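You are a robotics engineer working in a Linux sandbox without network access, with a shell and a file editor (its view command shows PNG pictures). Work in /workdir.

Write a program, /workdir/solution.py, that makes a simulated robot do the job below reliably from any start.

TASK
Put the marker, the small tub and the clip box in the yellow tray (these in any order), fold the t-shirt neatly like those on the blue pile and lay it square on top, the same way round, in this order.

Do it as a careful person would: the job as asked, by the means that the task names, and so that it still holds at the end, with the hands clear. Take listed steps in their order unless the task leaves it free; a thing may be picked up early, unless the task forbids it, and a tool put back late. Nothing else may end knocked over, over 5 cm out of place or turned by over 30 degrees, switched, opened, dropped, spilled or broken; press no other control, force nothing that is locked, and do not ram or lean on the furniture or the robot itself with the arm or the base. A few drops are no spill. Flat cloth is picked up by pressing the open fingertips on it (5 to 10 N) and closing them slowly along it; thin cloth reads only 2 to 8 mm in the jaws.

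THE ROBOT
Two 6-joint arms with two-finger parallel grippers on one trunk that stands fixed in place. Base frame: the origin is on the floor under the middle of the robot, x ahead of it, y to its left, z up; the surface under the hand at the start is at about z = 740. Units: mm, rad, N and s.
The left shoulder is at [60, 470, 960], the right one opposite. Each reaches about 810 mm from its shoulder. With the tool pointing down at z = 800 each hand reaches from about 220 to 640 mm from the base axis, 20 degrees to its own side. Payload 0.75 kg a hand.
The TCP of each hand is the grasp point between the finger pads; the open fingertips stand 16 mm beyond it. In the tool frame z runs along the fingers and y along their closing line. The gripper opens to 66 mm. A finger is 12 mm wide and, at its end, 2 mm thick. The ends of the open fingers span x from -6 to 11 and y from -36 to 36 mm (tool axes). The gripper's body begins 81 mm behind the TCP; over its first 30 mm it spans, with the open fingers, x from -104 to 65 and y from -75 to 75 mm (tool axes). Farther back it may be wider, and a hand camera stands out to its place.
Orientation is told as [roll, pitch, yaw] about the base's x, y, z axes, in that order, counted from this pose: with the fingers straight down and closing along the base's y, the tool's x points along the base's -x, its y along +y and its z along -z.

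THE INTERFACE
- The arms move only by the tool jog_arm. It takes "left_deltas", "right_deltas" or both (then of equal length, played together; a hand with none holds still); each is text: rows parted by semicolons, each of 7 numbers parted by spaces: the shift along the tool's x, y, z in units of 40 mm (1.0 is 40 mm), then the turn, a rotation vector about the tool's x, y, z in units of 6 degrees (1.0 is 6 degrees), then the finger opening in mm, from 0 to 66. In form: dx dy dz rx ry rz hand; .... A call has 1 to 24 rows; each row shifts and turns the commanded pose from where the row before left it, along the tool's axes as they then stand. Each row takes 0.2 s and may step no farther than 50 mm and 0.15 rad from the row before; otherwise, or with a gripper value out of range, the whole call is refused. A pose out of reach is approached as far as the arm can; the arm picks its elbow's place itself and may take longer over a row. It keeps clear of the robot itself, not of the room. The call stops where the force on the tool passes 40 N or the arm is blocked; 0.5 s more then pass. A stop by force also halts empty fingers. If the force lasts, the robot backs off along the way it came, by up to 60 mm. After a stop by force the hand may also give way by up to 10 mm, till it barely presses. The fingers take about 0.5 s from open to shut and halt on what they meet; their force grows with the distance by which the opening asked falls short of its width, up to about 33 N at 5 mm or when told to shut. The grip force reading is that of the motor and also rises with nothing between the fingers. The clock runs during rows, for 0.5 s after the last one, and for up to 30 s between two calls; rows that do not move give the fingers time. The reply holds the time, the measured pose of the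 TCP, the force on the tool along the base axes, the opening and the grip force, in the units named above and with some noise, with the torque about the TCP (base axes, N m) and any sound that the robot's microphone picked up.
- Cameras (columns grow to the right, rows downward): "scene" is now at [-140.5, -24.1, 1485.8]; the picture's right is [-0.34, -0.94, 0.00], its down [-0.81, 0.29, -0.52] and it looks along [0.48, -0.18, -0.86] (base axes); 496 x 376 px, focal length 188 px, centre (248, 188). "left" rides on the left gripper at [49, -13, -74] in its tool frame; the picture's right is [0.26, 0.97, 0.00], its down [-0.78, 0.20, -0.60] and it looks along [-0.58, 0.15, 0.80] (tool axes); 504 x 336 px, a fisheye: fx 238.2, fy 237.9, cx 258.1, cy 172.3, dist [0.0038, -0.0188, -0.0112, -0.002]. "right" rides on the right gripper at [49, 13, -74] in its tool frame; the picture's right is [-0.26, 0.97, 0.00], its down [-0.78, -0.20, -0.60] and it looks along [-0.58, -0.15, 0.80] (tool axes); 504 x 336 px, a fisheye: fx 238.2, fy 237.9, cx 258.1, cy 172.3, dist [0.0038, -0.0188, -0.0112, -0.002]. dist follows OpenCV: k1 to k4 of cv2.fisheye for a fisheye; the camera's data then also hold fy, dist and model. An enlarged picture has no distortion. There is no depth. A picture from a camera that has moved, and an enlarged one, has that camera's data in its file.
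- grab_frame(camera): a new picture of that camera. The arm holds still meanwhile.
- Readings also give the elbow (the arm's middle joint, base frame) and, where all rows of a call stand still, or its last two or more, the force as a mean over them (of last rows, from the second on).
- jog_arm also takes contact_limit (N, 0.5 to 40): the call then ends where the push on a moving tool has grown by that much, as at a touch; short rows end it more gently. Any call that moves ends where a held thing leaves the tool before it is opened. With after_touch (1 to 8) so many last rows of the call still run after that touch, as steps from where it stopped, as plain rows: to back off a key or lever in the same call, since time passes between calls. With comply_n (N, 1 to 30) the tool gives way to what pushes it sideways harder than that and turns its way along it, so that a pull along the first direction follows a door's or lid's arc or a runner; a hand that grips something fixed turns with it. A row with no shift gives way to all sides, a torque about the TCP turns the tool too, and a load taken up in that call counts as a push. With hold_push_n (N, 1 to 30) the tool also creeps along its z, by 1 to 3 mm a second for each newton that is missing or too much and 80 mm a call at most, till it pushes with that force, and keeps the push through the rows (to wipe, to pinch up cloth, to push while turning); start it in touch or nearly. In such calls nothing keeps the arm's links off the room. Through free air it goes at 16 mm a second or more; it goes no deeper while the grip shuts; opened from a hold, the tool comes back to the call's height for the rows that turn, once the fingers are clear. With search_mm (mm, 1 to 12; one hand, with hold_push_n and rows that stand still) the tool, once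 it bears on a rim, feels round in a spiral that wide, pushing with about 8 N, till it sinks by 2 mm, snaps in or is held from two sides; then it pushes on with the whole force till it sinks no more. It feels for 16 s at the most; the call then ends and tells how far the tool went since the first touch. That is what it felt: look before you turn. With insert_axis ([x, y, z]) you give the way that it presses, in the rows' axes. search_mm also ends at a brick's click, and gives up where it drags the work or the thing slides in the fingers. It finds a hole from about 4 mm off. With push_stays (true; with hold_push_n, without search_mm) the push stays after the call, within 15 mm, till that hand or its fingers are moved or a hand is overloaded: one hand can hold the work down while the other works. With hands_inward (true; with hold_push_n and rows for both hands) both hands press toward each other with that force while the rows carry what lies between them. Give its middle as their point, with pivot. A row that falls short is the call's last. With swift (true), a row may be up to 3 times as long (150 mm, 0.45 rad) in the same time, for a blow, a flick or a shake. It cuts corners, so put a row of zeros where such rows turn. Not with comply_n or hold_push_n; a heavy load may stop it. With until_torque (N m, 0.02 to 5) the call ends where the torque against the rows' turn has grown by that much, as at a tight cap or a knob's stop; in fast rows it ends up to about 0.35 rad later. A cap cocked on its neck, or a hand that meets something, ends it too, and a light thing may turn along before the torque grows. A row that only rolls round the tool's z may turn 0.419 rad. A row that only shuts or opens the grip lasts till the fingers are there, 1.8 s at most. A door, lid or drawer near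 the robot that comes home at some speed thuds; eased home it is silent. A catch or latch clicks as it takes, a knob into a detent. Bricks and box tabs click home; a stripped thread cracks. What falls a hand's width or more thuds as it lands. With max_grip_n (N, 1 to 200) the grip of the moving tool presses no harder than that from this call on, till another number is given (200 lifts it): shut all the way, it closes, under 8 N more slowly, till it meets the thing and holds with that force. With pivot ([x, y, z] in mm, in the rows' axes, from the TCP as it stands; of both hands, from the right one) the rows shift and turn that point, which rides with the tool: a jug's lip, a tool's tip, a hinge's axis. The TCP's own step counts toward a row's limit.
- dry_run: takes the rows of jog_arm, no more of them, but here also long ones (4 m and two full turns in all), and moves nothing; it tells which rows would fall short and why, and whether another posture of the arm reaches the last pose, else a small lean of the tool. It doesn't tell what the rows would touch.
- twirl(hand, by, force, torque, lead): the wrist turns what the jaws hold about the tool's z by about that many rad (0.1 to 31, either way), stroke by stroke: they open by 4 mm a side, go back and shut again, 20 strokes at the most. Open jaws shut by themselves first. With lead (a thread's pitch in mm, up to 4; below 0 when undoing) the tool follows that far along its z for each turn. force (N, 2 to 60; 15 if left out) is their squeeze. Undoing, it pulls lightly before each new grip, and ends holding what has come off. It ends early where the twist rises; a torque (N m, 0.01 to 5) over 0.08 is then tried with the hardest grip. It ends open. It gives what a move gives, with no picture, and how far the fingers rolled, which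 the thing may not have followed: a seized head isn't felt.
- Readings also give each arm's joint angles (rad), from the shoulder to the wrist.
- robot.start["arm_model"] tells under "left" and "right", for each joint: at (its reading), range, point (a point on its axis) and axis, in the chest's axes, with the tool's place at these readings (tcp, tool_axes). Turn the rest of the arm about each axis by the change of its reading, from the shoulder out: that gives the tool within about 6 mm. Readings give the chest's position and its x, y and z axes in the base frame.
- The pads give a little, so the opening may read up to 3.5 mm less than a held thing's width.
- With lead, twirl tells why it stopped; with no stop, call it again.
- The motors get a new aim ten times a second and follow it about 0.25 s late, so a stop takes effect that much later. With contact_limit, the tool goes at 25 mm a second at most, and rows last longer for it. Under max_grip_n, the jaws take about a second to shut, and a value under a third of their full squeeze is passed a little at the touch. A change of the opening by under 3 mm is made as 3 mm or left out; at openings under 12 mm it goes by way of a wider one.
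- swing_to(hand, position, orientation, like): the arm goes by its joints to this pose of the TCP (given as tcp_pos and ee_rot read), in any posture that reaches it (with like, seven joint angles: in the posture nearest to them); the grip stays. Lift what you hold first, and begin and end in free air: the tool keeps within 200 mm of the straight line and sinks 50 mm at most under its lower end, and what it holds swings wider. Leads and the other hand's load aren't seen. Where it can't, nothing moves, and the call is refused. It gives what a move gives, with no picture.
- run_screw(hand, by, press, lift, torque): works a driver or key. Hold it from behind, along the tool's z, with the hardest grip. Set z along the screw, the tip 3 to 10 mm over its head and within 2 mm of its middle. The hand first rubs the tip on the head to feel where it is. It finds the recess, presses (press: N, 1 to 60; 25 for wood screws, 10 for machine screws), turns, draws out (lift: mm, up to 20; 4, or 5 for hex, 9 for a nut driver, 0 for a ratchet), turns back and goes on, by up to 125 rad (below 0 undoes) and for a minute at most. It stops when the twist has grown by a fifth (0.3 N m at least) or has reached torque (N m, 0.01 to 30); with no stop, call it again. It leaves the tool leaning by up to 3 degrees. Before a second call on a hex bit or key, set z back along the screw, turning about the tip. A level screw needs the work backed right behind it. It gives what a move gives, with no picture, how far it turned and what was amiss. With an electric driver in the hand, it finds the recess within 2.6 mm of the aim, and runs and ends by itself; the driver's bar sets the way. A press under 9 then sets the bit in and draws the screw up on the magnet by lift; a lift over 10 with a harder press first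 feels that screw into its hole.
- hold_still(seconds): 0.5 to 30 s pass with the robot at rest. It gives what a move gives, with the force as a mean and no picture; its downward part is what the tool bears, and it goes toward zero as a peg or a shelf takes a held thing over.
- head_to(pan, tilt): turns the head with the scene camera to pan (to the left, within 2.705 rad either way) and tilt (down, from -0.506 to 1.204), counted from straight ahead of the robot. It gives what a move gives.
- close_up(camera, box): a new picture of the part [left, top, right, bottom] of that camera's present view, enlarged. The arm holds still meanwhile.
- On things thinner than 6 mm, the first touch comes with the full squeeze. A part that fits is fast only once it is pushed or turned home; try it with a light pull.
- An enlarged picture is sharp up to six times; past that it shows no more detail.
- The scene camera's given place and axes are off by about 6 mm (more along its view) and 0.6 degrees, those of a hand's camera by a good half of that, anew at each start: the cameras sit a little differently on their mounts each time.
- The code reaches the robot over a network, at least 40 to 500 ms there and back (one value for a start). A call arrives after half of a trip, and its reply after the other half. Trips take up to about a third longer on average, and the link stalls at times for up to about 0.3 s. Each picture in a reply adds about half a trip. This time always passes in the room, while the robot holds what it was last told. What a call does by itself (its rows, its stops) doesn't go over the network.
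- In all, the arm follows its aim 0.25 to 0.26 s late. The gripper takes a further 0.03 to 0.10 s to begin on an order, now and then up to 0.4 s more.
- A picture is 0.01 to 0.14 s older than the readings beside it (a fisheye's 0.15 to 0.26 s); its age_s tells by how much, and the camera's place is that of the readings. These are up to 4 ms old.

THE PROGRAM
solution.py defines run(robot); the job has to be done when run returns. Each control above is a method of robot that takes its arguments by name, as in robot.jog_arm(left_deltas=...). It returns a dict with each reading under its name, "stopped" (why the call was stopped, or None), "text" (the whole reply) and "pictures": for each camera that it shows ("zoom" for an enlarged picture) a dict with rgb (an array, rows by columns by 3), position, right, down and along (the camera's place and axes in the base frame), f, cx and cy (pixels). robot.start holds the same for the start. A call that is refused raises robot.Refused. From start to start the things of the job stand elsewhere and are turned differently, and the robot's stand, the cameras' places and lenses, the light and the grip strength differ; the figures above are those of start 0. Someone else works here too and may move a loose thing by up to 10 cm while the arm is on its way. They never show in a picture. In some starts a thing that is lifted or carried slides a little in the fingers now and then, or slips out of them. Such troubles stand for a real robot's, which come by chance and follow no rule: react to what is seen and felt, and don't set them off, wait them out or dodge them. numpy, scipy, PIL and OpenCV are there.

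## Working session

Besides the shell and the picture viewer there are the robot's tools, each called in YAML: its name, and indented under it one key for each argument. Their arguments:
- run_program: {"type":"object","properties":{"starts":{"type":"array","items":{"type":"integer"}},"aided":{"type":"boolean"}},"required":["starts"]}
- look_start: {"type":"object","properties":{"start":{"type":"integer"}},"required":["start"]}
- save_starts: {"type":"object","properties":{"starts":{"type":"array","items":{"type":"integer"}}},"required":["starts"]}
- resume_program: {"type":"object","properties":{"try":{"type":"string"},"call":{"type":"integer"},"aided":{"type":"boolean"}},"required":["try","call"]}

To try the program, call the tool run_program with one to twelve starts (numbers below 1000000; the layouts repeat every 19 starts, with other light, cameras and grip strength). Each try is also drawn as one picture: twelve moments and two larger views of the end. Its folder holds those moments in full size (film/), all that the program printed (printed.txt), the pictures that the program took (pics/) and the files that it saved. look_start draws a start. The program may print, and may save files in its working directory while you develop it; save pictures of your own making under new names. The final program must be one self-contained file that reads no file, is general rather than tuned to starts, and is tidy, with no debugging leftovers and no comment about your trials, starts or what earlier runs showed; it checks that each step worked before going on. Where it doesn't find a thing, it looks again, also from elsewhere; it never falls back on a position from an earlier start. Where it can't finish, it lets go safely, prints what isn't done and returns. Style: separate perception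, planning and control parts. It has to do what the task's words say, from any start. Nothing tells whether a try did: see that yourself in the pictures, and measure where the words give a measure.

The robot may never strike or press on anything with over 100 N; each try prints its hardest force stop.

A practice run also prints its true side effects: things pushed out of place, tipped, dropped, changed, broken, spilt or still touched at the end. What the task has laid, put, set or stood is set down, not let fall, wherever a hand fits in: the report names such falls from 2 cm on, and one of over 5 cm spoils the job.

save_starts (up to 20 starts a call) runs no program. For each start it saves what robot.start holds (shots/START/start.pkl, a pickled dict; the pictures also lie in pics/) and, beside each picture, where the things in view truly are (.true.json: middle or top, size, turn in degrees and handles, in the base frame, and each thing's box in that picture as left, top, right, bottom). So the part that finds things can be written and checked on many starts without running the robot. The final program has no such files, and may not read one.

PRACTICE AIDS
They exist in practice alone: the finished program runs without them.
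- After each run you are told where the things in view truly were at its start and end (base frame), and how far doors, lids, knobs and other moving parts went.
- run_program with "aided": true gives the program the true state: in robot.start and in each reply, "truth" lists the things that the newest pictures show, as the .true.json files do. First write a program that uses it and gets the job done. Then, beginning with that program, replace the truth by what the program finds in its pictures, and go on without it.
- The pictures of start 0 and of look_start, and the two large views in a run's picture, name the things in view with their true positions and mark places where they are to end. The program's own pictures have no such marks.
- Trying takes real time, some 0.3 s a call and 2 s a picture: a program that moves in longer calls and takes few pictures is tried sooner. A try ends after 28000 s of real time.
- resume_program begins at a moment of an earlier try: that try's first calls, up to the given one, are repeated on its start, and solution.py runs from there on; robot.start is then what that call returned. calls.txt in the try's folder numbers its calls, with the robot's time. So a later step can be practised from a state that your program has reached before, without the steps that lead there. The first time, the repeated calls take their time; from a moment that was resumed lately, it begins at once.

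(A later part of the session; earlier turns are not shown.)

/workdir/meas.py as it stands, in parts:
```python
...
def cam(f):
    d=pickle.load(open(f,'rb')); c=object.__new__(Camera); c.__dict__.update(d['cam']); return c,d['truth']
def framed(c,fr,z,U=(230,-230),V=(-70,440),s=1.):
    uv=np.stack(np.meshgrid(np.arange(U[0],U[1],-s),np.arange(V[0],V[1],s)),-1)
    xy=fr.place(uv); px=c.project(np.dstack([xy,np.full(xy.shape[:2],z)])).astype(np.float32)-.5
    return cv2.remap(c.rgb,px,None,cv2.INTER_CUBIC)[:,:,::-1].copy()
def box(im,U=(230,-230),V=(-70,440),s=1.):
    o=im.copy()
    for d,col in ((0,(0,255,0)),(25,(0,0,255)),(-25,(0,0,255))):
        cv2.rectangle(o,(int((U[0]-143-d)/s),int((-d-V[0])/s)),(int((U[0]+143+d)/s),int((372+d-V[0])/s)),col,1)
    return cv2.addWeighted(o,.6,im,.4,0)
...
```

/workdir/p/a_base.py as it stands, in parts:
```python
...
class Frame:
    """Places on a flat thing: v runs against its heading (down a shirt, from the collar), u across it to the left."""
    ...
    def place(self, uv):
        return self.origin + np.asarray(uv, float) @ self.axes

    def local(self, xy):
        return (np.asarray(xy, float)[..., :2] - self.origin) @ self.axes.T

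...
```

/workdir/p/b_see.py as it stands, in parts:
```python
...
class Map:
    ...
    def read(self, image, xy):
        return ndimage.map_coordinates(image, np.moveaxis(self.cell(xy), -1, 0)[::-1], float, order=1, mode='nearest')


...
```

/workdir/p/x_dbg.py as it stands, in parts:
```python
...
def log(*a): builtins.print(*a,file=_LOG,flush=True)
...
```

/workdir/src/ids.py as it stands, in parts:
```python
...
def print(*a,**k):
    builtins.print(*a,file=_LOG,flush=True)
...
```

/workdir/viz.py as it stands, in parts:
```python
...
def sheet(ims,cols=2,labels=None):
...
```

View /workdir/tmp/a.png

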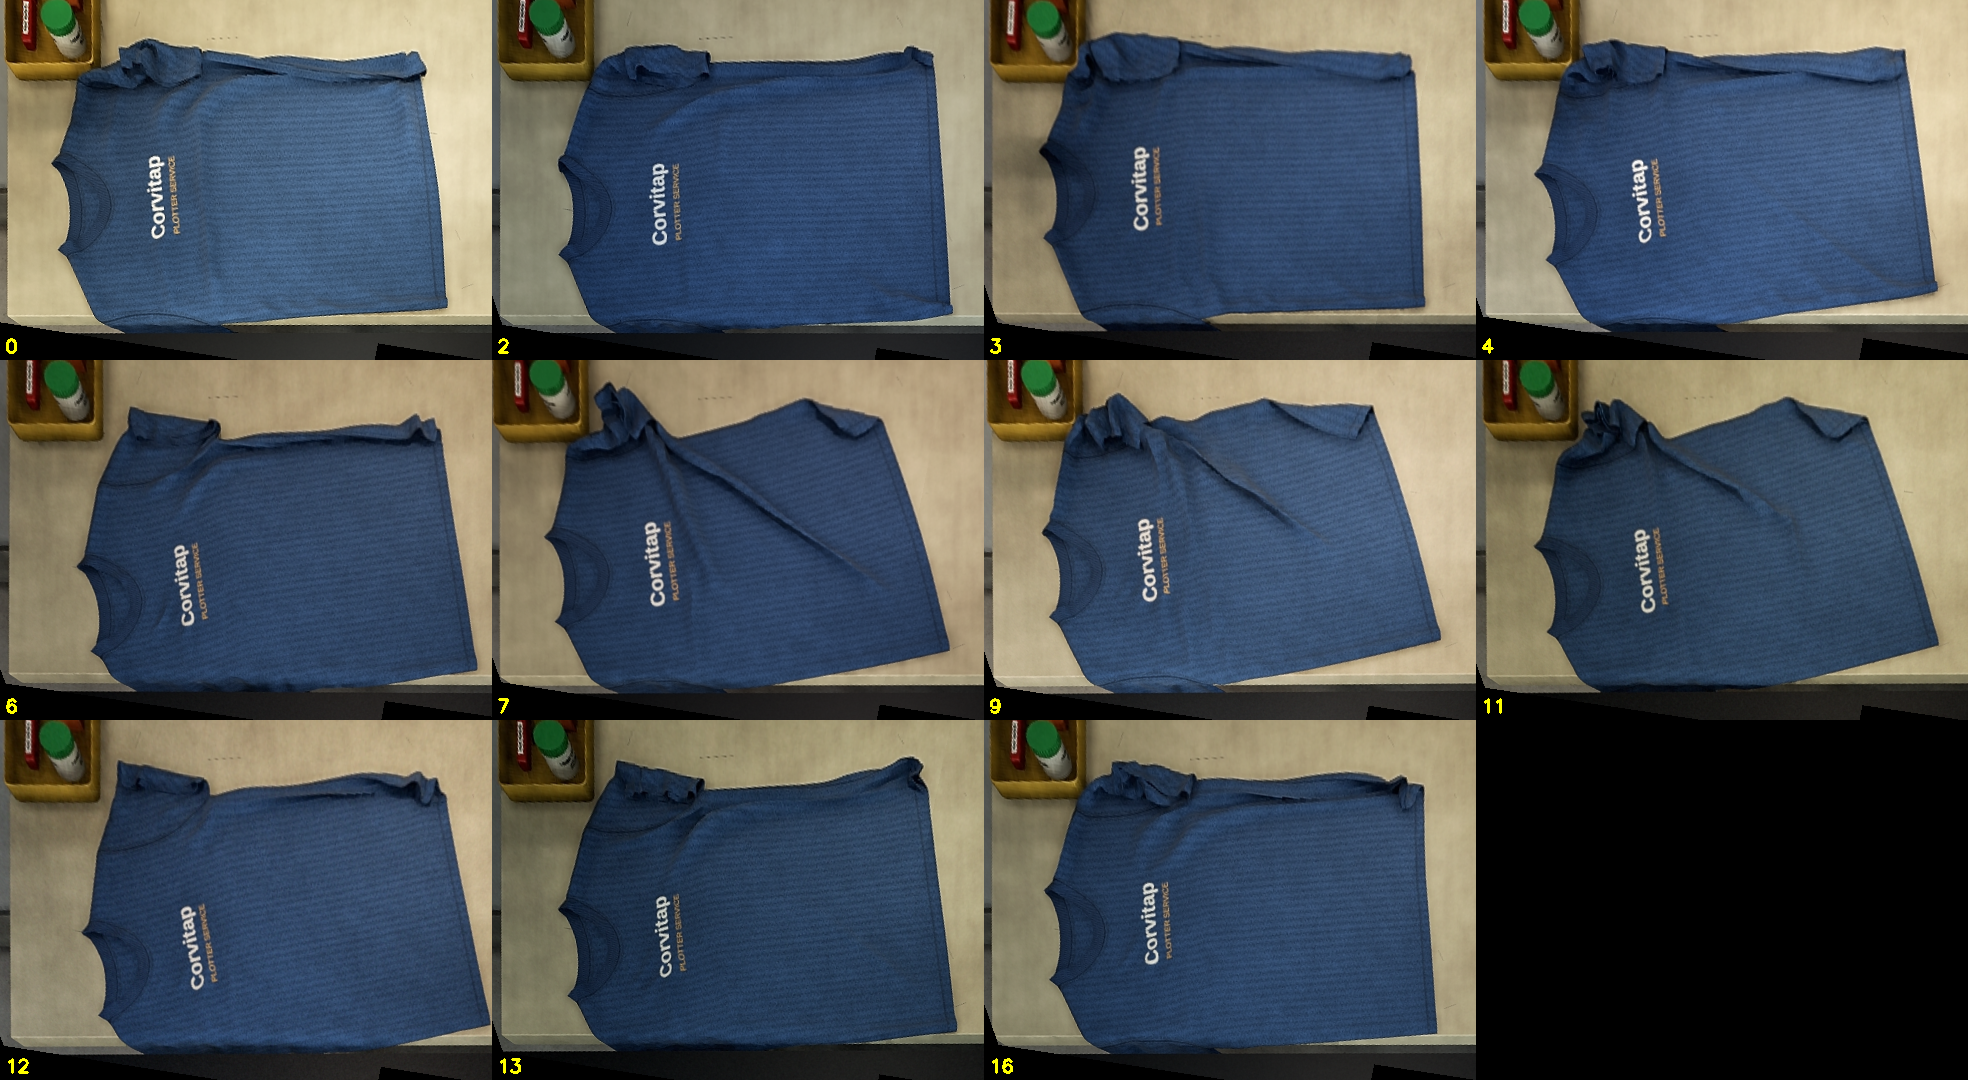

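View /workdir/tmp/b.png

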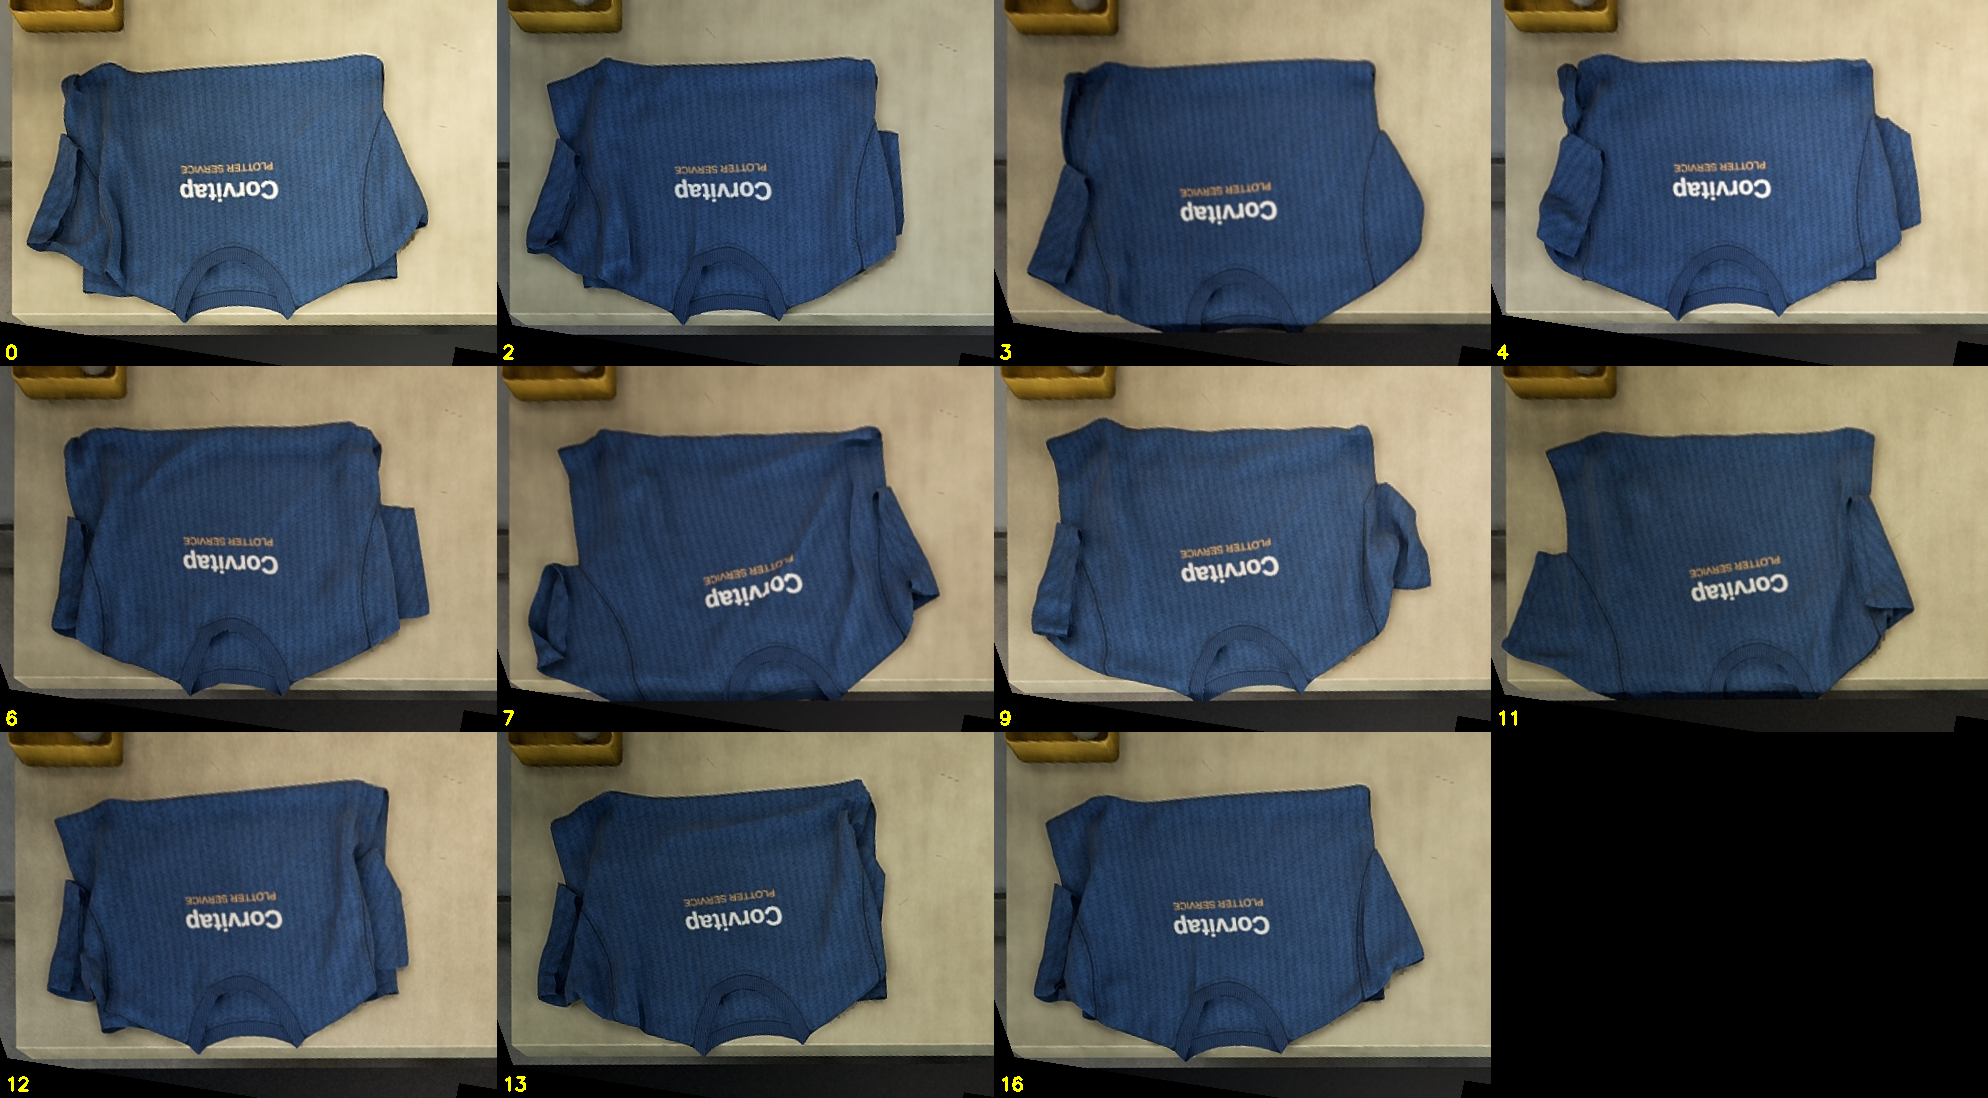

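```bash
cd /workdir; for f in x2 x3 x4 x5; do echo "#### $f"; cut -c1-210 old/x/$f.py; done | head -230; for r in 008 009 010 011 012 013 014 015 016 017 018; do d=$(ls -d runs/${r}_* | head -1); echo $r $(ls -d runs/${r}_* | wc -l) $(ls $d | grep png | tr '\n' ' '); done
```

```text
#### x2
def pair(rows,yl=0,yr=0):
    return {LEFT:[(vec(r[0],r[1],TABLE+r[2]),yl) for r in rows],RIGHT:[(vec(r[3],r[4],TABLE+r[5]),yr) for r in rows]}
def cloth(b,name):
    return Cloth(WIDE,survey(b,name),WIDE.xy[...,1]<-505)
def find(c,edge,angles=range(60,121,3),**k):
    fr,s=c.find(edge,angles,**k); log('FIND',fr.origin,round(fr.angle,1),round(s,2)); return fr
def release(b,away,op=40):
    b.fingers(HANDS,[op]*2)
    b.move({h:[(b.arms[h].tip+vec(0,0,45),),(b.arms[h].tip+vec(*away,130),)] for h in HANDS},speed=300)
def run(robot):
    v=[0,2,3,4,6,7].index(start_id(robot))
    b=Body(robot); log('cal',b.calibrate(),time.time()-_T0); c=b.calibration
    save('cal',(c.scene,c.arm,c.mount))
    stage1(b); b.park(); note(b,'ready')
    pinch(b,{LEFT:((420,-8),-50),RIGHT:((334,-403),-23)},mode=2,hover=35)
    sp=535; y0=-80
    p=two([(480,680)],y0,sp); p[LEFT].insert(0,(vec(430,40,950),-50)); p[RIGHT].insert(0,(vec(350,-400,950),0))
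    b.move(p,speed=400)
    b.move(two([(300,560),(205,540),(215,260),(300,100)],y0,sp))
    b.move(pair([(720,200,100,620,-310,70),(735,200,25,660,-305,20)]))
    letgo(b); b.park(); c=cloth(b,'B1')
    neck=find(c,NECK); hem=find(c,FAR_HEM)
    pinch(b,{LEFT:(neck.place((-143,64)),neck.angle-180),RIGHT:(hem.place((-143,655)),hem.angle-180)},mode=2,op=[56,56,44][v%3])
    y0=-90; sp=605
    b.move(two([(480,200),(215,400),(215,250),(300,110),(540,60),(590,15)],y0,sp,-90,-90))
    release(b,(0,0)); b.park(); c=cloth(b,'far')
    neck=find(c,FOLDED_NECK); hem=find(c,FAR_FOLD_HEM)
    P={LEFT:neck.place((143,64)),RIGHT:hem.place((143,655))}
    pinch(b,{LEFT:(P[LEFT],neck.angle-180),RIGHT:(P[RIGHT],hem.angle-180)},mode=2,op=[56,56,44][v%3])
    top=[240,190][v%2]; d=unit(P[LEFT]-P[RIGHT]); m=(P[LEFT]+P[RIGHT])/2; a=toward(heading(d)-90)
    b.move({h:[(at(m+SIDE[h]*d*300+a*x,z),) for x,z in ((40,80),(top-25,top))] for h in HANDS},speed=200)
    snap(b,'lift',(450,-90,850),450)
    b.move({h:[(at(m+SIDE[h]*d*300+a*x,z),) for x,z in ((70,90),(5,15))] for h in HANDS},speed=150)
    release(b,(0,0)); b.park(); c=cloth(b,'near')
    neck=find(c,FOLDED_NECK); hem=find(c,FAR_FOLD_HEM)
    mid=neck.origin+372*unit(hem.place((0,681))-neck.origin); fr=Frame(mid,heading(neck.origin-mid))
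    pinch(b,{LEFT:(fr.place((118,0)),fr.angle-90-10),RIGHT:(fr.place((-118,0)),fr.angle-90)},mode=2,op=[56,66][v//3],push=[10,15][v//3])
    def line(c,ang,z,half=120): f=Frame(c,ang); return {h:(at(f.place((SIDE[h]*half,0)),z),ang-90) for h in HANDS}
    def go(rows,**k): L=[line(*r) for r in rows]; b.move({h:[l[h] for l in L] for h in HANDS},**k)
    go([(mid,fr.angle,60),(mid+vec(20,60),fr.angle,330),((470,20),60,420),((530,80),30,420),((620,130),0,410)],speed=200)
    snap(b,'hang',(620,130,950),400)
    go([((620,130),0,375),((330,130),0,80),((262,130),0,20)],speed=150)
    release(b,(0,0),op=50); b.park(); cloth(b,'packet'); snap(b,'packet',(440,130,750),300)
#### x3
STARTS=[0,2,3,4,6,7,9,10,11,12,13,16]
def strip(b):
    pinch(b,{LEFT:((420,-8),-50),RIGHT:((334,-403),-23)},hover=35,least=1.5)
    sp=535; y0=-80
    p=two([(480,680)],y0,sp); p[LEFT].insert(0,(vec(430,40,950),-50)); p[RIGHT].insert(0,(vec(350,-400,950),0))
    b.move(p,speed=400)
    b.move(two([(300,560),(205,540),(215,260),(300,100)],y0,sp))
    b.move(pair([(720,200,100,620,-310,70),(735,200,25,660,-305,20)]))
    letgo(b); b.park(); c=cloth(b,'B1')
    neck=find(c,NECK); hem=find(c,FAR_HEM)
    pinch(b,{LEFT:(neck.place((-TOP_HALF,64)),neck.angle-180),RIGHT:(hem.place((-HEM_HALF,655)),hem.angle-180)})
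    y0=-222; sp=605
    p=two([(480,200)],y0+110,sp,-90,-90); q=two([(215,400),(215,250),(300,110),(505,60),(553,15)],y0,sp,-90,-90)
    p={h:p[h]+q[h] for h in HANDS}; p[RIGHT][-1][0][0]-=8
    b.move(p)
    release(b); b.park(); c=cloth(b,'far')
    neck=find(c,FOLDED_NECK); hem=find(c,FAR_FOLD_HEM)
    P={LEFT:neck.place((TOP_HALF,64)),RIGHT:hem.place((HEM_HALF,655))}
    pinch(b,{LEFT:(P[LEFT],neck.angle-180),RIGHT:(P[RIGHT],hem.angle-180)})
    top=220; d=unit(P[LEFT]-P[RIGHT]); m=(P[LEFT]+P[RIGHT])/2; a=toward(heading(d)-90)
    b.move({h:[(at(m+SIDE[h]*d*300+a*x,z),) for x,z in ((40,80),(top-25,top))] for h in HANDS},speed=200)
    b.move({h:[(at(m+SIDE[h]*d*300+a*x,z),) for x,z in ((70,90),(5,15))] for h in HANDS},speed=150)
    release(b); b.park(); return cloth(b,'near')
def drag(b,pile,goal):
    for attempt in range(3):
        grip=(0,25); p=pile.place(grip); yaw=azimuth(RIGHT,p) if attempt==0 else 20; tl=level_tilt(RIGHT,at(p,39),yaw)[0]
        b.move({RIGHT:[(at(p,170),yaw,tl)]},speed=500,opening=66); b.move({RIGHT:[(at(p,65),)]}); b.settle([RIGHT])
        b.move({RIGHT:[(at(p,38),)]},speed=100)
        b.fingers([RIGHT],[66]*4,hold_push_n=8,insert_axis=down_axis(b,[RIGHT]))
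        z=b.arms[RIGHT].tip[2]-TABLE; turn=goal.angle-pile.angle
        b.move({RIGHT:[(at(goal.place(grip),z),yaw+turn,spin(vec(0,0,turn))[:2,:2]@tl)]},speed=120,hold_push_n=8,insert_axis=down_axis(b,[RIGHT]))
        b.adopt(RIGHT,turned=False); b.shift([RIGHT],vec(0,0,120)); b.move({RIGHT:[(vec(250,-650,1000),-20,UPRIGHT)]},speed=500)
        pile=pile_frame(b,goal.origin)
        if norm(pile.origin-goal.origin)<22 and abs(pile.angle)<8: break
    b.park(); return pile
def run(robot):
    k=STARTS.index(start_id(robot))
    U=[108,128][k%2]; press=k//2%2; slack=[35,20,5][k//4]; V=85
    log('VARIANT',U,press,slack)
    b=Body(robot); log('cal',b.calibrate(),time.time()-_T0); c=b.calibration
    save('cal',(c.scene,c.arm,c.mount))
    home=pile_frame(b,(560,-740))
    stage1(b); b.park(); aside=drag(b,home,Frame((home.origin[0],-785),0)); note(b,'ready')
    c=strip(b)
    neck=find(c,FOLDED_NECK); half=U-slack/2; hang=SHIRT_LENGTH-V-10
    def grasp(neck,psi,**o):
        pinch(b,{h:(neck.place((SIDE[h]*U,V)),neck.angle+psi[h]) for h in HANDS},op=60,least=4.4,**o)
    def go(rows,psi,**o):
        b.move({h:[(at(Frame(c,ang).place((SIDE[h]*half,0)),z),ang+psi[h],UPRIGHT) for c,ang,z in rows] for h in HANDS},**o)
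    def zlay(fold,ang,base,psi,name,top=378):
        a=toward(ang); hem=SHIRT_LENGTH-15-top
        go([(fold+a*(hem+10),ang,base+hang+20)],psi,speed=200); b.fingers(HANDS,[0]*3)
        snap(b,name+'hang',(*(fold+a*hem),1050),400)
        go([(fold+a*(hem+10),ang,base+hang),(fold+a*(hem-25),ang,base+hang-30),(fold-a*0,ang,base+hang-hem-10)],psi,speed=160)
        snap(b,name+'half',(*(fold+a*150),900),400)
        L=top-V-5
        go([(fold+a*50,ang,base+L-25),(fold+a*(L-90),ang,base+130),(fold+a*(L-10),ang,base+50),(fold+a*L,ang,base+28)],psi,speed=160)
        snap(b,name+'laid',(*(fold+a*200),800),330)
        release(b,50,press); b.park()
    psi={LEFT:-141,RIGHT:-39}
    grasp(neck,psi,lean={LEFT:20})
    m=neck.place((0,V))
    go([(m+vec(0,-15),neck.angle,70),((420,-20),80,200),((420,-60),55,360),((410,-30),20,520),((380,40),0,hang+40),((250,205),0,hang+35)],psi,speed=200)
    b.fingers(HANDS,[0]*3); snap(b,'parkhang',(250,205,1050),400)
    go([((250,205),0,hang+5),((285,205),0,hang-30),((420,205),0,hang-170),((235,205),0,hang-350)],psi,speed=160)
    snap(b,'parkhalf',(330,205,900),400)
    go([((270,205),0,hang-380),((410,205),0,110),((480,205),0,50),((490,205),0,22)],psi,speed=160)
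    snap(b,'parklaid',(400,205,800),330)
    release(b,50,press); b.park()
    close_view(b,'parked',(400,190),15)
    pile=drag(b,aside,Frame((392,-112),0))
    c=cloth(b,'both',Frame(pile.origin,pile.angle).local(WIDE.xy)[...,0]<165)
    neck=find(c,FOLDED_NECK,range(-30,31,3))
    psi={LEFT:-50,RIGHT:50}
    grasp(neck,psi)
    m=neck.place((0,V))
    go([(m-vec(10,0),neck.angle,70),(m-vec(170,0),0,250),((380,190),0,400),((330,150),0,580),((400,60),0,660)],psi,speed=200)
    zlay(pile.place((0,186)),pile.angle,39,psi,'final')
    close_view(b,'onpile',pile.origin,50); piles(b)
    # push back
    def push(hand,pile,by):
        n=-pile.axes[0]; p=pile.place((143,0))-unit(by)*0+pile.axes[1]*(-(by@pile.axes[1])/(by@n)*120)
        yaw=pile.angle-90; tl=n*15
        b.move({hand:[(at(p-n*45,180),yaw,tl)]},speed=500,opening=66); b.move({hand:[(at(p-n*45,40),)]}); b.settle([hand])
        b.move({hand:[(at(p-n*45,9),)]},speed=100); b.settle([hand])
        b.move({hand:[(at(p,9),),(at(p+by,9),)]},speed=100)
        b.move({hand:[(at(p+by-n*30,15),),(at(p+by-n*50,180),)]}); b.park([hand])
    push(LEFT,pile,vec(30,-150))
    P=pile_frame(b,pile.origin+vec(30,-150)); close_view(b,'push1',P.origin,50)
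    push(RIGHT,P,home.origin-P.origin)
    pile_frame(b,home.origin); snap(b,'end',(*home.origin,780),280)
#### x4
STARTS=[0,2,6,7,9,10]
PARK=Map((200,760),(-80,560),1.0)
FIN=Map((170,700),(-420,140),1.0)
def top(b,name,grid,centre,z,r=380):
    c=b.look(centre,r); img=grid.view([c],TABLE+z); save('mid_'+name,img); save('zoom_'+name,dict(cam=c.__dict__,truth=b.robot.truth)); note(b,name); return img
def spread(b):
    pinch(b,{LEFT:((420,-8),-50),RIGHT:((334,-403),-23)},hover=35,least=1.5)
    sp=535; y0=-80
    p=two([(480,680)],y0,sp); p[LEFT].insert(0,(vec(430,40,950),-50)); p[RIGHT].insert(0,(vec(350,-400,950),0))
    b.move(p,speed=400)
    b.move(two([(300,560),(205,540),(215,260),(300,100)],y0,sp))
    b.move(pair([(740,180,100,720,-335,70),(750,180,35,742,-335,20)]))
    letgo(b); b.park(); return cloth(b,'B1')
def edge_along(grid,img,frame,us,vs):
    """first v at which bare table turns into cloth"""
    blue,bare=is_blue(img),is_table(img); out=[]
    for u in us:
        cells=grid.cell(frame.place(np.c_[np.full(len(vs),u),vs]))[:,::-1].T
        B,T=(ndimage.map_coordinates(m.astype(float),cells,order=0)>0.5 for m in (blue,bare))
        k=np.argmax(B)
        if B.any() and k>8 and T[max(k-25,0):k].any() and B[k:k+6].all(): out.append((u,vs[k]))
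    return np.array(out)
def run(robot):
    b=Body(robot); k=resume(b,robot)
    if k is None:
        k=STARTS.index(start_id(robot))
        log('cal',b.calibrate(),time.time()-_T0); c=b.calibration
        save('cal',(c.scene,c.arm,c.mount))
        stage1(b); b.park(); note(b,'ready'); c=spread(b)
    else: c=cloth(b,'B1')
    U=190; mode=k%3
    log('VARIANT',U,mode)
    neck=find(c,NECK,range(75,136,3))
    V=17+(U-86)*45/120+8
    sign={LEFT:-1,RIGHT:1}
    P={h:neck.place((sign[h]*U,V)) for h in HANDS}
    yaw={h:reach_yaw(h,P[h],neck.angle-90+22*sign[h]) for h in HANDS}
    pinch(b,{h:(P[h],yaw[h]) for h in HANDS},least=1.2)
    def go(rows,half=U-3,**o):
        b.move({h:[(at(Frame(c,ang).place((sign[h]*half,0)),z),ang-neck.angle+yaw[h],-toward(ang)*pitch) for c,ang,z,pitch in rows] for h in HANDS},**o)
    hang=SHIRT_LENGTH-V+45
    F=Frame((262,55+U),180); P=lambda v:F.place((0,v))
    m=neck.place((0,V))
    go([(m+vec(0,-30),neck.angle,100,0),((460,80),140,300,0),((420,130),175,560,0),((290,235),180,hang+45,0)],speed=220)
    b.fingers(HANDS,[0]*3); snap(b,'shang',(330,215,1050),400)
    go([(P(0),180,hang+25,0),(P(65),180,hang-30,0),(P(385),180,280,20)],speed=170)
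    img=top(b,'half',PARK,(430,240),2)
    e=edge_along(PARK,img,F,range(-160,200,20),np.arange(-20,160)); log('HEM',e.tolist())
    near=e[abs(e[:,0]-140)<45] if len(e) else e
    hem=np.median(near[:,1]) if len(near) else np.median(e[:,1]) if len(e) else 40
    G=Frame(F.place((0,hem-37+3)),180); P=lambda v:G.place((0,v)); log('hem',hem)
    go([(P(300),180,260,25),(P(150),180,170,30),(P(V+15),180,70,30),(P(V-8),180,30,30),(P(V),180,12,30)],speed=150)
    b.fingers(HANDS,[25]*2)
    b.move({h:[(b.arms[h].tip-b.arms[h].axes[:,2]*40+vec(0,0,10),),(b.arms[h].tip-b.arms[h].axes[:,2]*60+vec(0,0,100),)] for h in HANDS},speed=200)
    b.park(); img=top(b,'cross',PARK,(450,240),5)
    e=edge_along(PARK,img,G,range(100,181,20),np.arange(470,250,-1)); log('FOLD',e.tolist())
    fold=np.median(e[:,1]) if len(e) else 360
    Av,psi=[(50,-250),(62,-168),(50,-270)][mode]
    S={RIGHT:(Av,psi),LEFT:(fold-28,-360)}
    pinch(b,{h:(G.place((140,v)),180+p) for h,(v,p) in S.items()},op=62,least=1.5)
    mid=(Av+fold-28)/2
    def go2(rows,**o):
        b.move({h:[(at(Frame(c,ang).place((0,S[h][0]-mid)),z),ang+S[h][1],UPRIGHT) for c,ang,z in rows] for h in HANDS},**o)
    m=G.place((140,mid))
    go2([(m+vec(0,30),200,300),((460,100),240,500),((450,40),290,560)],speed=200)
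    Z=Frame(vec(430,-140)+toward(-10)*186,-10); P=lambda u:Z.place((u,mid+8)); ang=350
    go2([(P(115),ang,570)],speed=200); b.fingers(HANDS,[0]*3); snap(b,'hang',(*P(100),1000),400)
    go2([(P(105),ang,520),(P(70),ang,480),(P(-160),ang,262)],speed=160); snap(b,'rev',(*P(0),850),350)
    go2([(P(-90),ang,240),(P(50),ang,150),(P(125),ang,60),(P(143),ang,22)],speed=150); snap(b,'laid',(*P(0),780),300)
    release(b,45); b.park(); top(b,'final',FIN,(430,-140),15,300)
#### x5
def run(robot):
    b=Body(robot); b.park()
    H=HANDS
    P={LEFT:(640,400),RIGHT:(300,-560)}
    b.move({h:[(at(P[h],100),0),(at(P[h],30),0)] for h in H},opening=60); b.settle(H)
    b.move({h:[(at(P[h],2),)] for h in H},speed=100)
    log(b.state['text']); log([k for k in b.state])
    o=dict(hold_push_n=10,insert_axis=down_axis(b,H))
    b.fingers(H,[60]*3,**o); log(b.state['text'])
    b.fingers(H,[60]*3,**o); log(b.state['text'])
    b.fingers(H,[0,0],**o); log(b.state['text'])
    b.fingers(H,[0,0]); 
    b.shift(H,vec(0,0,30),speed=60)
    b.shift(H,vec(0,0,50),speed=60)
    r=b.robot.dry_run(left_deltas='0 0 0 0 0 0 0',right_deltas='0 0 0 0 0 0 0'); log(r['text'],[k for k in r])
    r=b.robot.dry_run(left_deltas='0 0 -30 0 0 0 0'); log(r['text'],[k for k in r])
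    for h in H:
        a=b.arms[h]; t=b.state['t']
        b.state=b.robot.swing_to(hand=h,position=a.sent[0].tolist(),orientation=Rotation.from_matrix(a.sent[1]@TOOL_DOWN).as_euler('xyz').tolist(),like=b.state[h+'_joint angles'])
        log(h,b.state['t']-t,b.tip(h)-a.tip,b.state['text'])
    b.shift(H,vec(0,0,50),speed=60)
    b.shift(H,vec(0,0,-50),speed=60)
008 4 film.png
009 6 film.png
010 6 film.png m04_top_start.png m05_hang.png m06_top_B1.png
011 8 film.png m02_hang.png m03_top_B1.png
012 6 film.png m02_top_pulled.png m03_top_B1.png
013 6 film.png m02_top_B1.png m03_top_far.png m04_lift.png m05_top_near.png m06_hang.png m07_top_packet.png m08_packet.png
014 12 film.png m04_top_B1.png m05_top_far.png m06_top_near.png m07_parkhang.png m08_parkhalf.png m09_parklaid.png m10_mid_parked.png m13_top_both.png m14_finalhang.png m15_finalhalf.png m16_finallaid.png m17_mid_onpile.png m20_mid_push1.png m23_end.png
015 6 film.png m02_top_B1.png m03_shang.png m04_mid_half.png m06_mid_cross.png
016 1 film.png
017 1 film.png m01_top_B1.png m02_shang.png m03_mid_half.png m05_mid_cross.png m07_hang.png m08_rev.png m09_laid.png m10_mid_final.png
018 1 film.png m01_top_B1.png m02_shang.png m03_mid_half.png m05_mid_cross.png m07_hang.png m08_rev.png m09_laid.png m10_mid_final.png
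```

```bash
cd /workdir; python3 ms.py 013 far,near,hang,top_packet,07_packet,08_packet 5 tmp/a.png 0,2,3; python3 ms.py 014 near,parked,onpile 6 tmp/b.png 0,2,3,4,6,7
```

```text
(no output)
```

View /workdir/tmp/a.png

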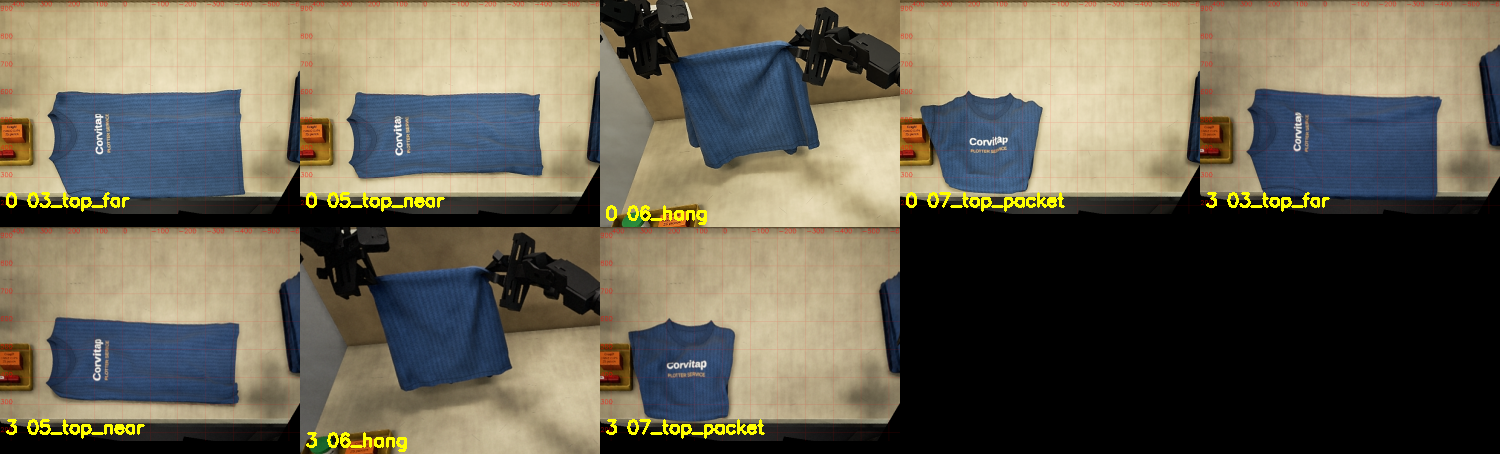

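View /workdir/tmp/b.png

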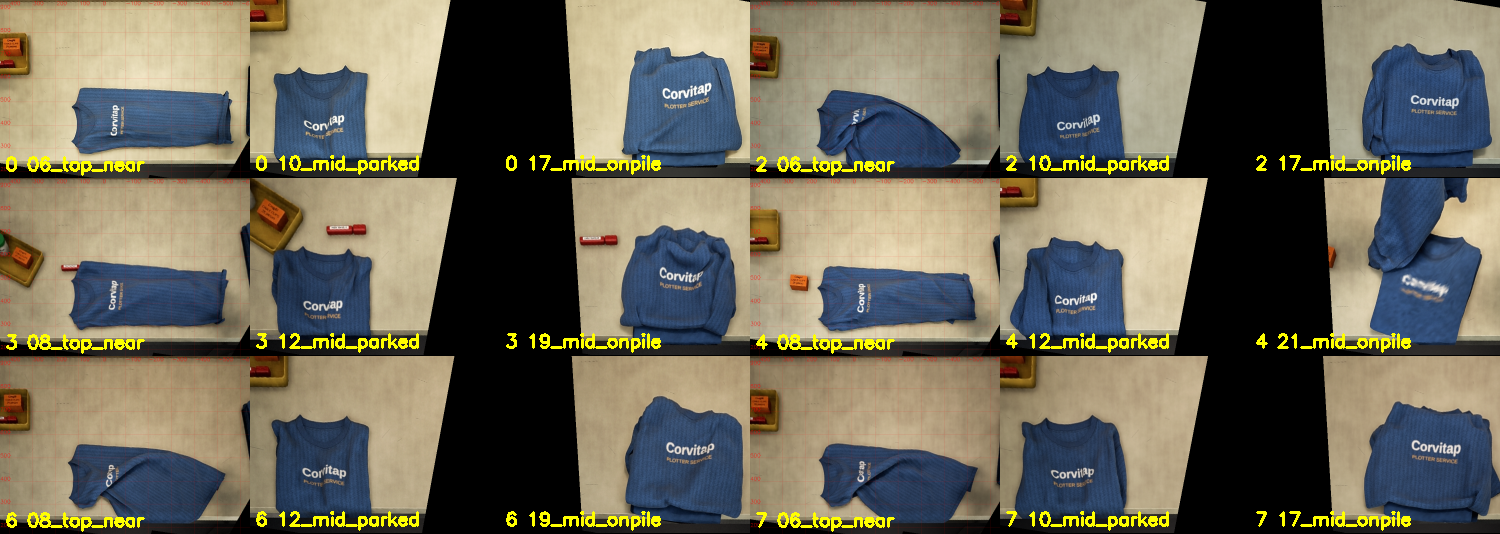

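```bash
cd /workdir; for s in 0 3; do grep -E '^## (B1|far|near|packet)' runs/013_start$s/log.txt | python3 -c "
import sys,re
for l in sys.stdin: print(l.split()[1], re.findall(r\"'top_z': ([0-9.]+)\",l), re.findall(r\"'lies_open': ([0-9.]+)\",l), re.findall(r\"'own_corners': (\[\[.*?\]\])\",l))"; done; for s in 0 2 3 4 6 7 9 10 11 12 13 16; do echo -n "$s: "; grep -E '^(## (near|parked|onpile))' runs/014_start$s/log.txt | python3 -c "
import sys,re
print([(l.split()[1], re.findall(r\"'top_z': ([0-9.]+)\",l)) for l in sys.stdin])"; done
cat > tmp/m19b.py <<'E'
import sys; sys.path.insert(0,'.')
from meas import *
ims=[];lab=[]
for s in (0,2,3,4,6,7,9,10,11,12,13,16):
    d=f'runs/019_start{s}'
    f=glob.glob(d+'/*zoom_final.pkl')
    if not f: continue
    c,T=cam(f[0]); P=[t for t in T if t['name'].startswith('folded')]
    if not P: continue
    p=max(P,key=lambda t:t['centre'][2])
    t=[t for t in T if t['name']=='work t-shirt'][0]
    fr=Frame(p['centre'][:2],p['yaw']+90); fr=Frame(fr.place((0,-186)),fr.angle)
    v=re.findall(r'VARIANT (.*)',open(d+'/log.txt').read())[0]
    ims.append(cv2.resize(box(framed(c,fr,790)),None,fx=.7,fy=.7,interpolation=cv2.INTER_AREA)); lab.append(f"{s} [{v}] {t['top_z']-779:.0f}")
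cv2.imwrite('tmp/b.png',sheet(ims,6,lab))
E
python3 tmp/m19b.py; python3 ms.py 019 _hang,_rev 6 tmp/a.png 6,7,9,10,12,13
```

```text
B1 ['776.0'] ['0.84'] ['[[230.0, -322.0, 737.0], [640.0, -306.0, 750.0], [726.0, 215.0, 762.0], [242.0, 159.0, 612.0]]']
far ['770.0'] ['0.7'] ['[[243.0, -436.0, 751.0], [500.0, -412.0, 745.0], [410.0, 140.0, 741.0], [221.0, 92.0, 599.0]]']
near ['764.0'] ['0.55'] ['[[370.0, -428.0, 742.0], [497.0, -407.0, 744.0], [408.0, 139.0, 741.0], [495.0, 123.0, 747.0]]']
packet ['786.0'] ['0.35'] ['[[530.0, 315.0, 742.0], [545.0, -5.0, 749.0], [511.0, 78.0, 745.0], [530.0, 252.0, 743.0]]']
packet ['786.0'] ['0.35'] ['[[530.0, 315.0, 742.0], [545.0, -5.0, 749.0], [511.0, 78.0, 745.0], [530.0, 252.0, 743.0]]']
B1 ['774.0'] ['0.87'] ['[[247.0, -387.0, 742.0], [644.0, -309.0, 756.0], [737.0, 198.0, 746.0], [227.0, 119.0, 574.0]]']
far ['776.0'] ['0.69'] ['[[227.0, -417.0, 715.0], [578.0, -386.0, 750.0], [402.0, 137.0, 741.0], [216.0, 124.0, 606.0]]']
near ['771.0'] ['0.55'] ['[[350.0, -419.0, 742.0], [578.0, -385.0, 751.0], [401.0, 136.0, 741.0], [502.0, 114.0, 745.0]]']
packet ['786.0'] ['0.34'] ['[[515.0, 289.0, 743.0], [520.0, 41.0, 749.0], [483.0, 110.0, 746.0], [511.0, 215.0, 741.0]]']
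packet ['786.0'] ['0.34'] ['[[515.0, 289.0, 743.0], [520.0, 41.0, 749.0], [483.0, 110.0, 746.0], [511.0, 215.0, 741.0]]']
0: [('near', ['777.0']), ('parked', ['772.0']), ('onpile', ['836.0'])]
2: [('near', ['810.0']), ('parked', ['773.0']), ('onpile', ['839.0'])]
3: [('near', ['788.0']), ('parked', ['774.0']), ('onpile', ['846.0'])]
4: [('near', ['790.0']), ('parked', ['780.0']), ('onpile', ['1341.0'])]
6: [('near', ['801.0']), ('parked', ['781.0']), ('onpile', ['834.0'])]
7: [('near', ['804.0']), ('parked', ['776.0']), ('onpile', ['831.0'])]
9: [('near', ['805.0']), ('parked', ['775.0']), ('onpile', ['837.0'])]
10: [('near', ['778.0']), ('parked', ['769.0']), ('onpile', ['836.0'])]
11: [('near', ['806.0']), ('parked', ['778.0']), ('onpile', ['837.0'])]
12: [('near', ['797.0']), ('parked', ['773.0']), ('onpile', ['823.0'])]
13: [('near', ['806.0']), ('parked', ['778.0']), ('onpile', ['838.0'])]
16: [('near', ['807.0']), ('parked', ['776.0']), ('onpile', ['819.0'])]Traceback (most recent call last):
  File "/workdir/ms.py", line 17, in <module>
    cv2.imwrite(sys.argv[4] if len(sys.argv)>4 else 'tmp/a.png',sheet(ims,cols,lab))
                                                                ~~~~~^^^^^^^^^^^^^^
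  File "/workdir/viz.py", line 41, in sheet
    h=max(i.shape[0] for i in ims); w=max(i.shape[1] for i in ims)
ValueError: max() iterable argument is empty
```

View /workdir/tmp/b.png

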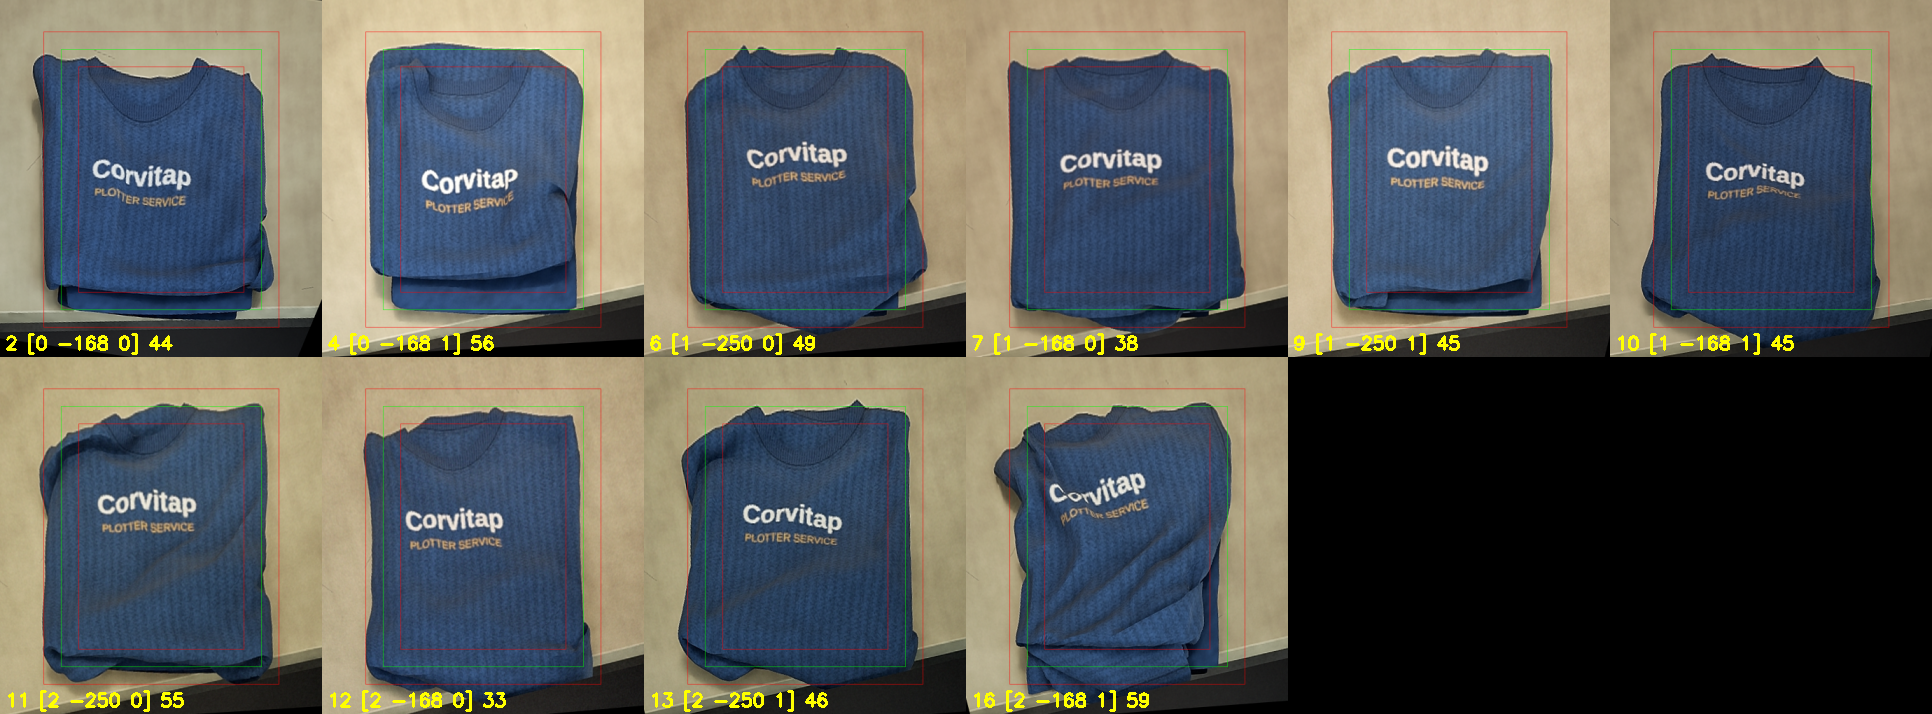

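View /workdir/tmp/a.png

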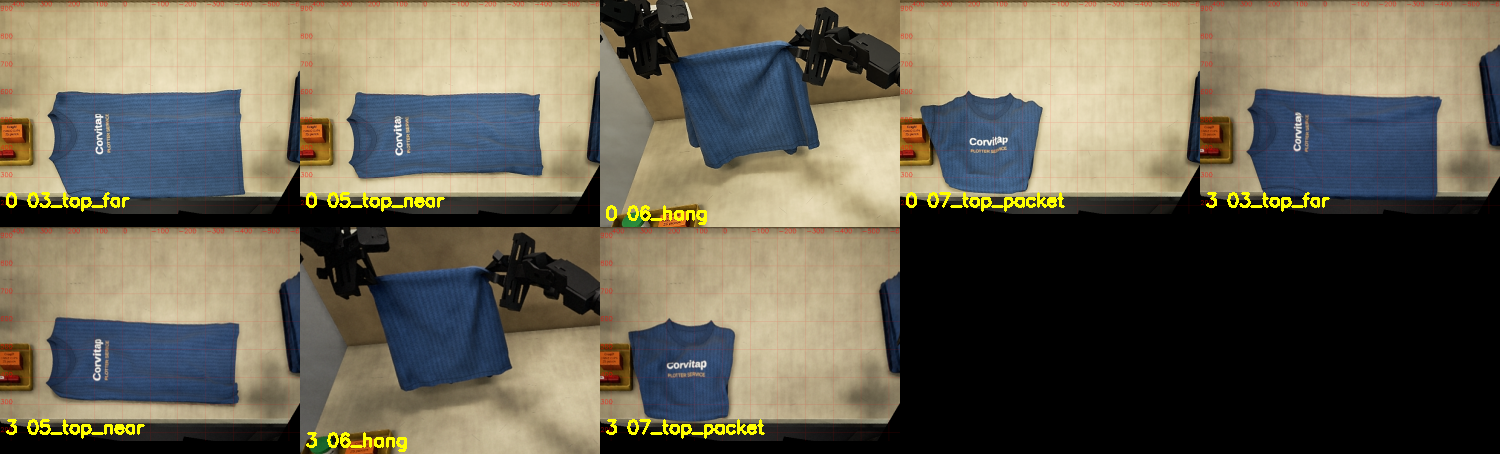

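```bash
cd /workdir; cat > tmp/m14.py <<'E'
import sys; sys.path.insert(0,'.')
from meas import *
ims=[];lab=[]
for s in (0,2,3,4,6,7,9,10,11,12,13,16):
    d=f'runs/014_start{s}'
    c,T=cam(glob.glob(d+'/*zoom_parked.pkl')[0])
    t=[t for t in T if t['name']=='work t-shirt'][0]
    fr=Frame((585,205),0)
    v=re.findall(r'VARIANT (.*)',open(d+'/log.txt').read())[0]
    print(s,v,fr.local(t['corners']).round().tolist(),fr.local(t['own_corners']).round().tolist())
    ims.append(cv2.resize(box(framed(c,fr,752)),None,fx=.7,fy=.7,interpolation=cv2.INTER_AREA)); lab.append(f"{s} [{v}] {t['top_z']-740:.0f}")
cv2.imwrite('tmp/b.png',sheet(ims,6,lab))
E
python3 tmp/m14.py; python3 ms.py 014 parkhang,parkhalf,top_near 6 tmp/a.png 0,3,4,10
```

```text
0 108 0 35 [[-98.0, 387.0], [-138.0, 102.0], [137.0, 112.0], [150.0, 372.0]] [[148.0, 342.0], [-59.0, 337.0], [-44.0, 237.0], [103.0, 315.0]]
2 128 0 35 [[164.0, 368.0], [-160.0, 364.0], [-142.0, 99.0], [130.0, 109.0]] [[164.0, 368.0], [-90.0, 337.0], [-50.0, 243.0], [135.0, 300.0]]
3 108 1 35 [[-146.0, 345.0], [-151.0, 134.0], [134.0, 121.0], [155.0, 374.0]] [[117.0, 318.0], [-98.0, 326.0], [-90.0, 261.0], [81.0, 291.0]]
4 128 1 35 [[177.0, 360.0], [-150.0, 366.0], [-137.0, 98.0], [125.0, 102.0]] [[179.0, 333.0], [-100.0, 314.0], [-116.0, 279.0], [122.0, 308.0]]
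6 108 0 20 [[149.0, 368.0], [-136.0, 354.0], [-137.0, 89.0], [134.0, 87.0]] [[108.0, 321.0], [-86.0, 327.0], [-48.0, 235.0], [124.0, 267.0]]
7 128 0 20 [[-172.0, 379.0], [-127.0, 87.0], [140.0, 93.0], [169.0, 355.0]] [[172.0, 317.0], [-153.0, 312.0], [-150.0, 312.0], [96.0, 259.0]]
9 108 1 20 [[-178.0, 351.0], [-136.0, 67.0], [112.0, 66.0], [184.0, 347.0]] [[161.0, 352.0], [-168.0, 351.0], [-47.0, 211.0], [80.0, 246.0]]
10 128 1 20 [[167.0, 367.0], [-143.0, 364.0], [-153.0, 86.0], [142.0, 92.0]] [[164.0, 343.0], [-83.0, 328.0], [-116.0, 261.0], [138.0, 315.0]]
11 108 0 5 [[157.0, 369.0], [-148.0, 368.0], [-134.0, 96.0], [126.0, 103.0]] [[155.0, 309.0], [-89.0, 319.0], [-76.0, 294.0], [63.0, 293.0]]
12 128 0 5 [[177.0, 357.0], [-165.0, 372.0], [-133.0, 132.0], [149.0, 150.0]] [[179.0, 344.0], [-104.0, 316.0], [-114.0, 310.0], [152.0, 313.0]]
13 108 1 5 [[-133.0, 377.0], [-133.0, 70.0], [132.0, 80.0], [193.0, 343.0]] [[177.0, 317.0], [-106.0, 319.0], [-85.0, 262.0], [64.0, 244.0]]
16 128 1 5 [[209.0, 350.0], [-150.0, 367.0], [-150.0, 111.0], [145.0, 122.0]] [[185.0, 332.0], [-111.0, 312.0], [-55.0, 270.0], [141.0, 310.0]]
```

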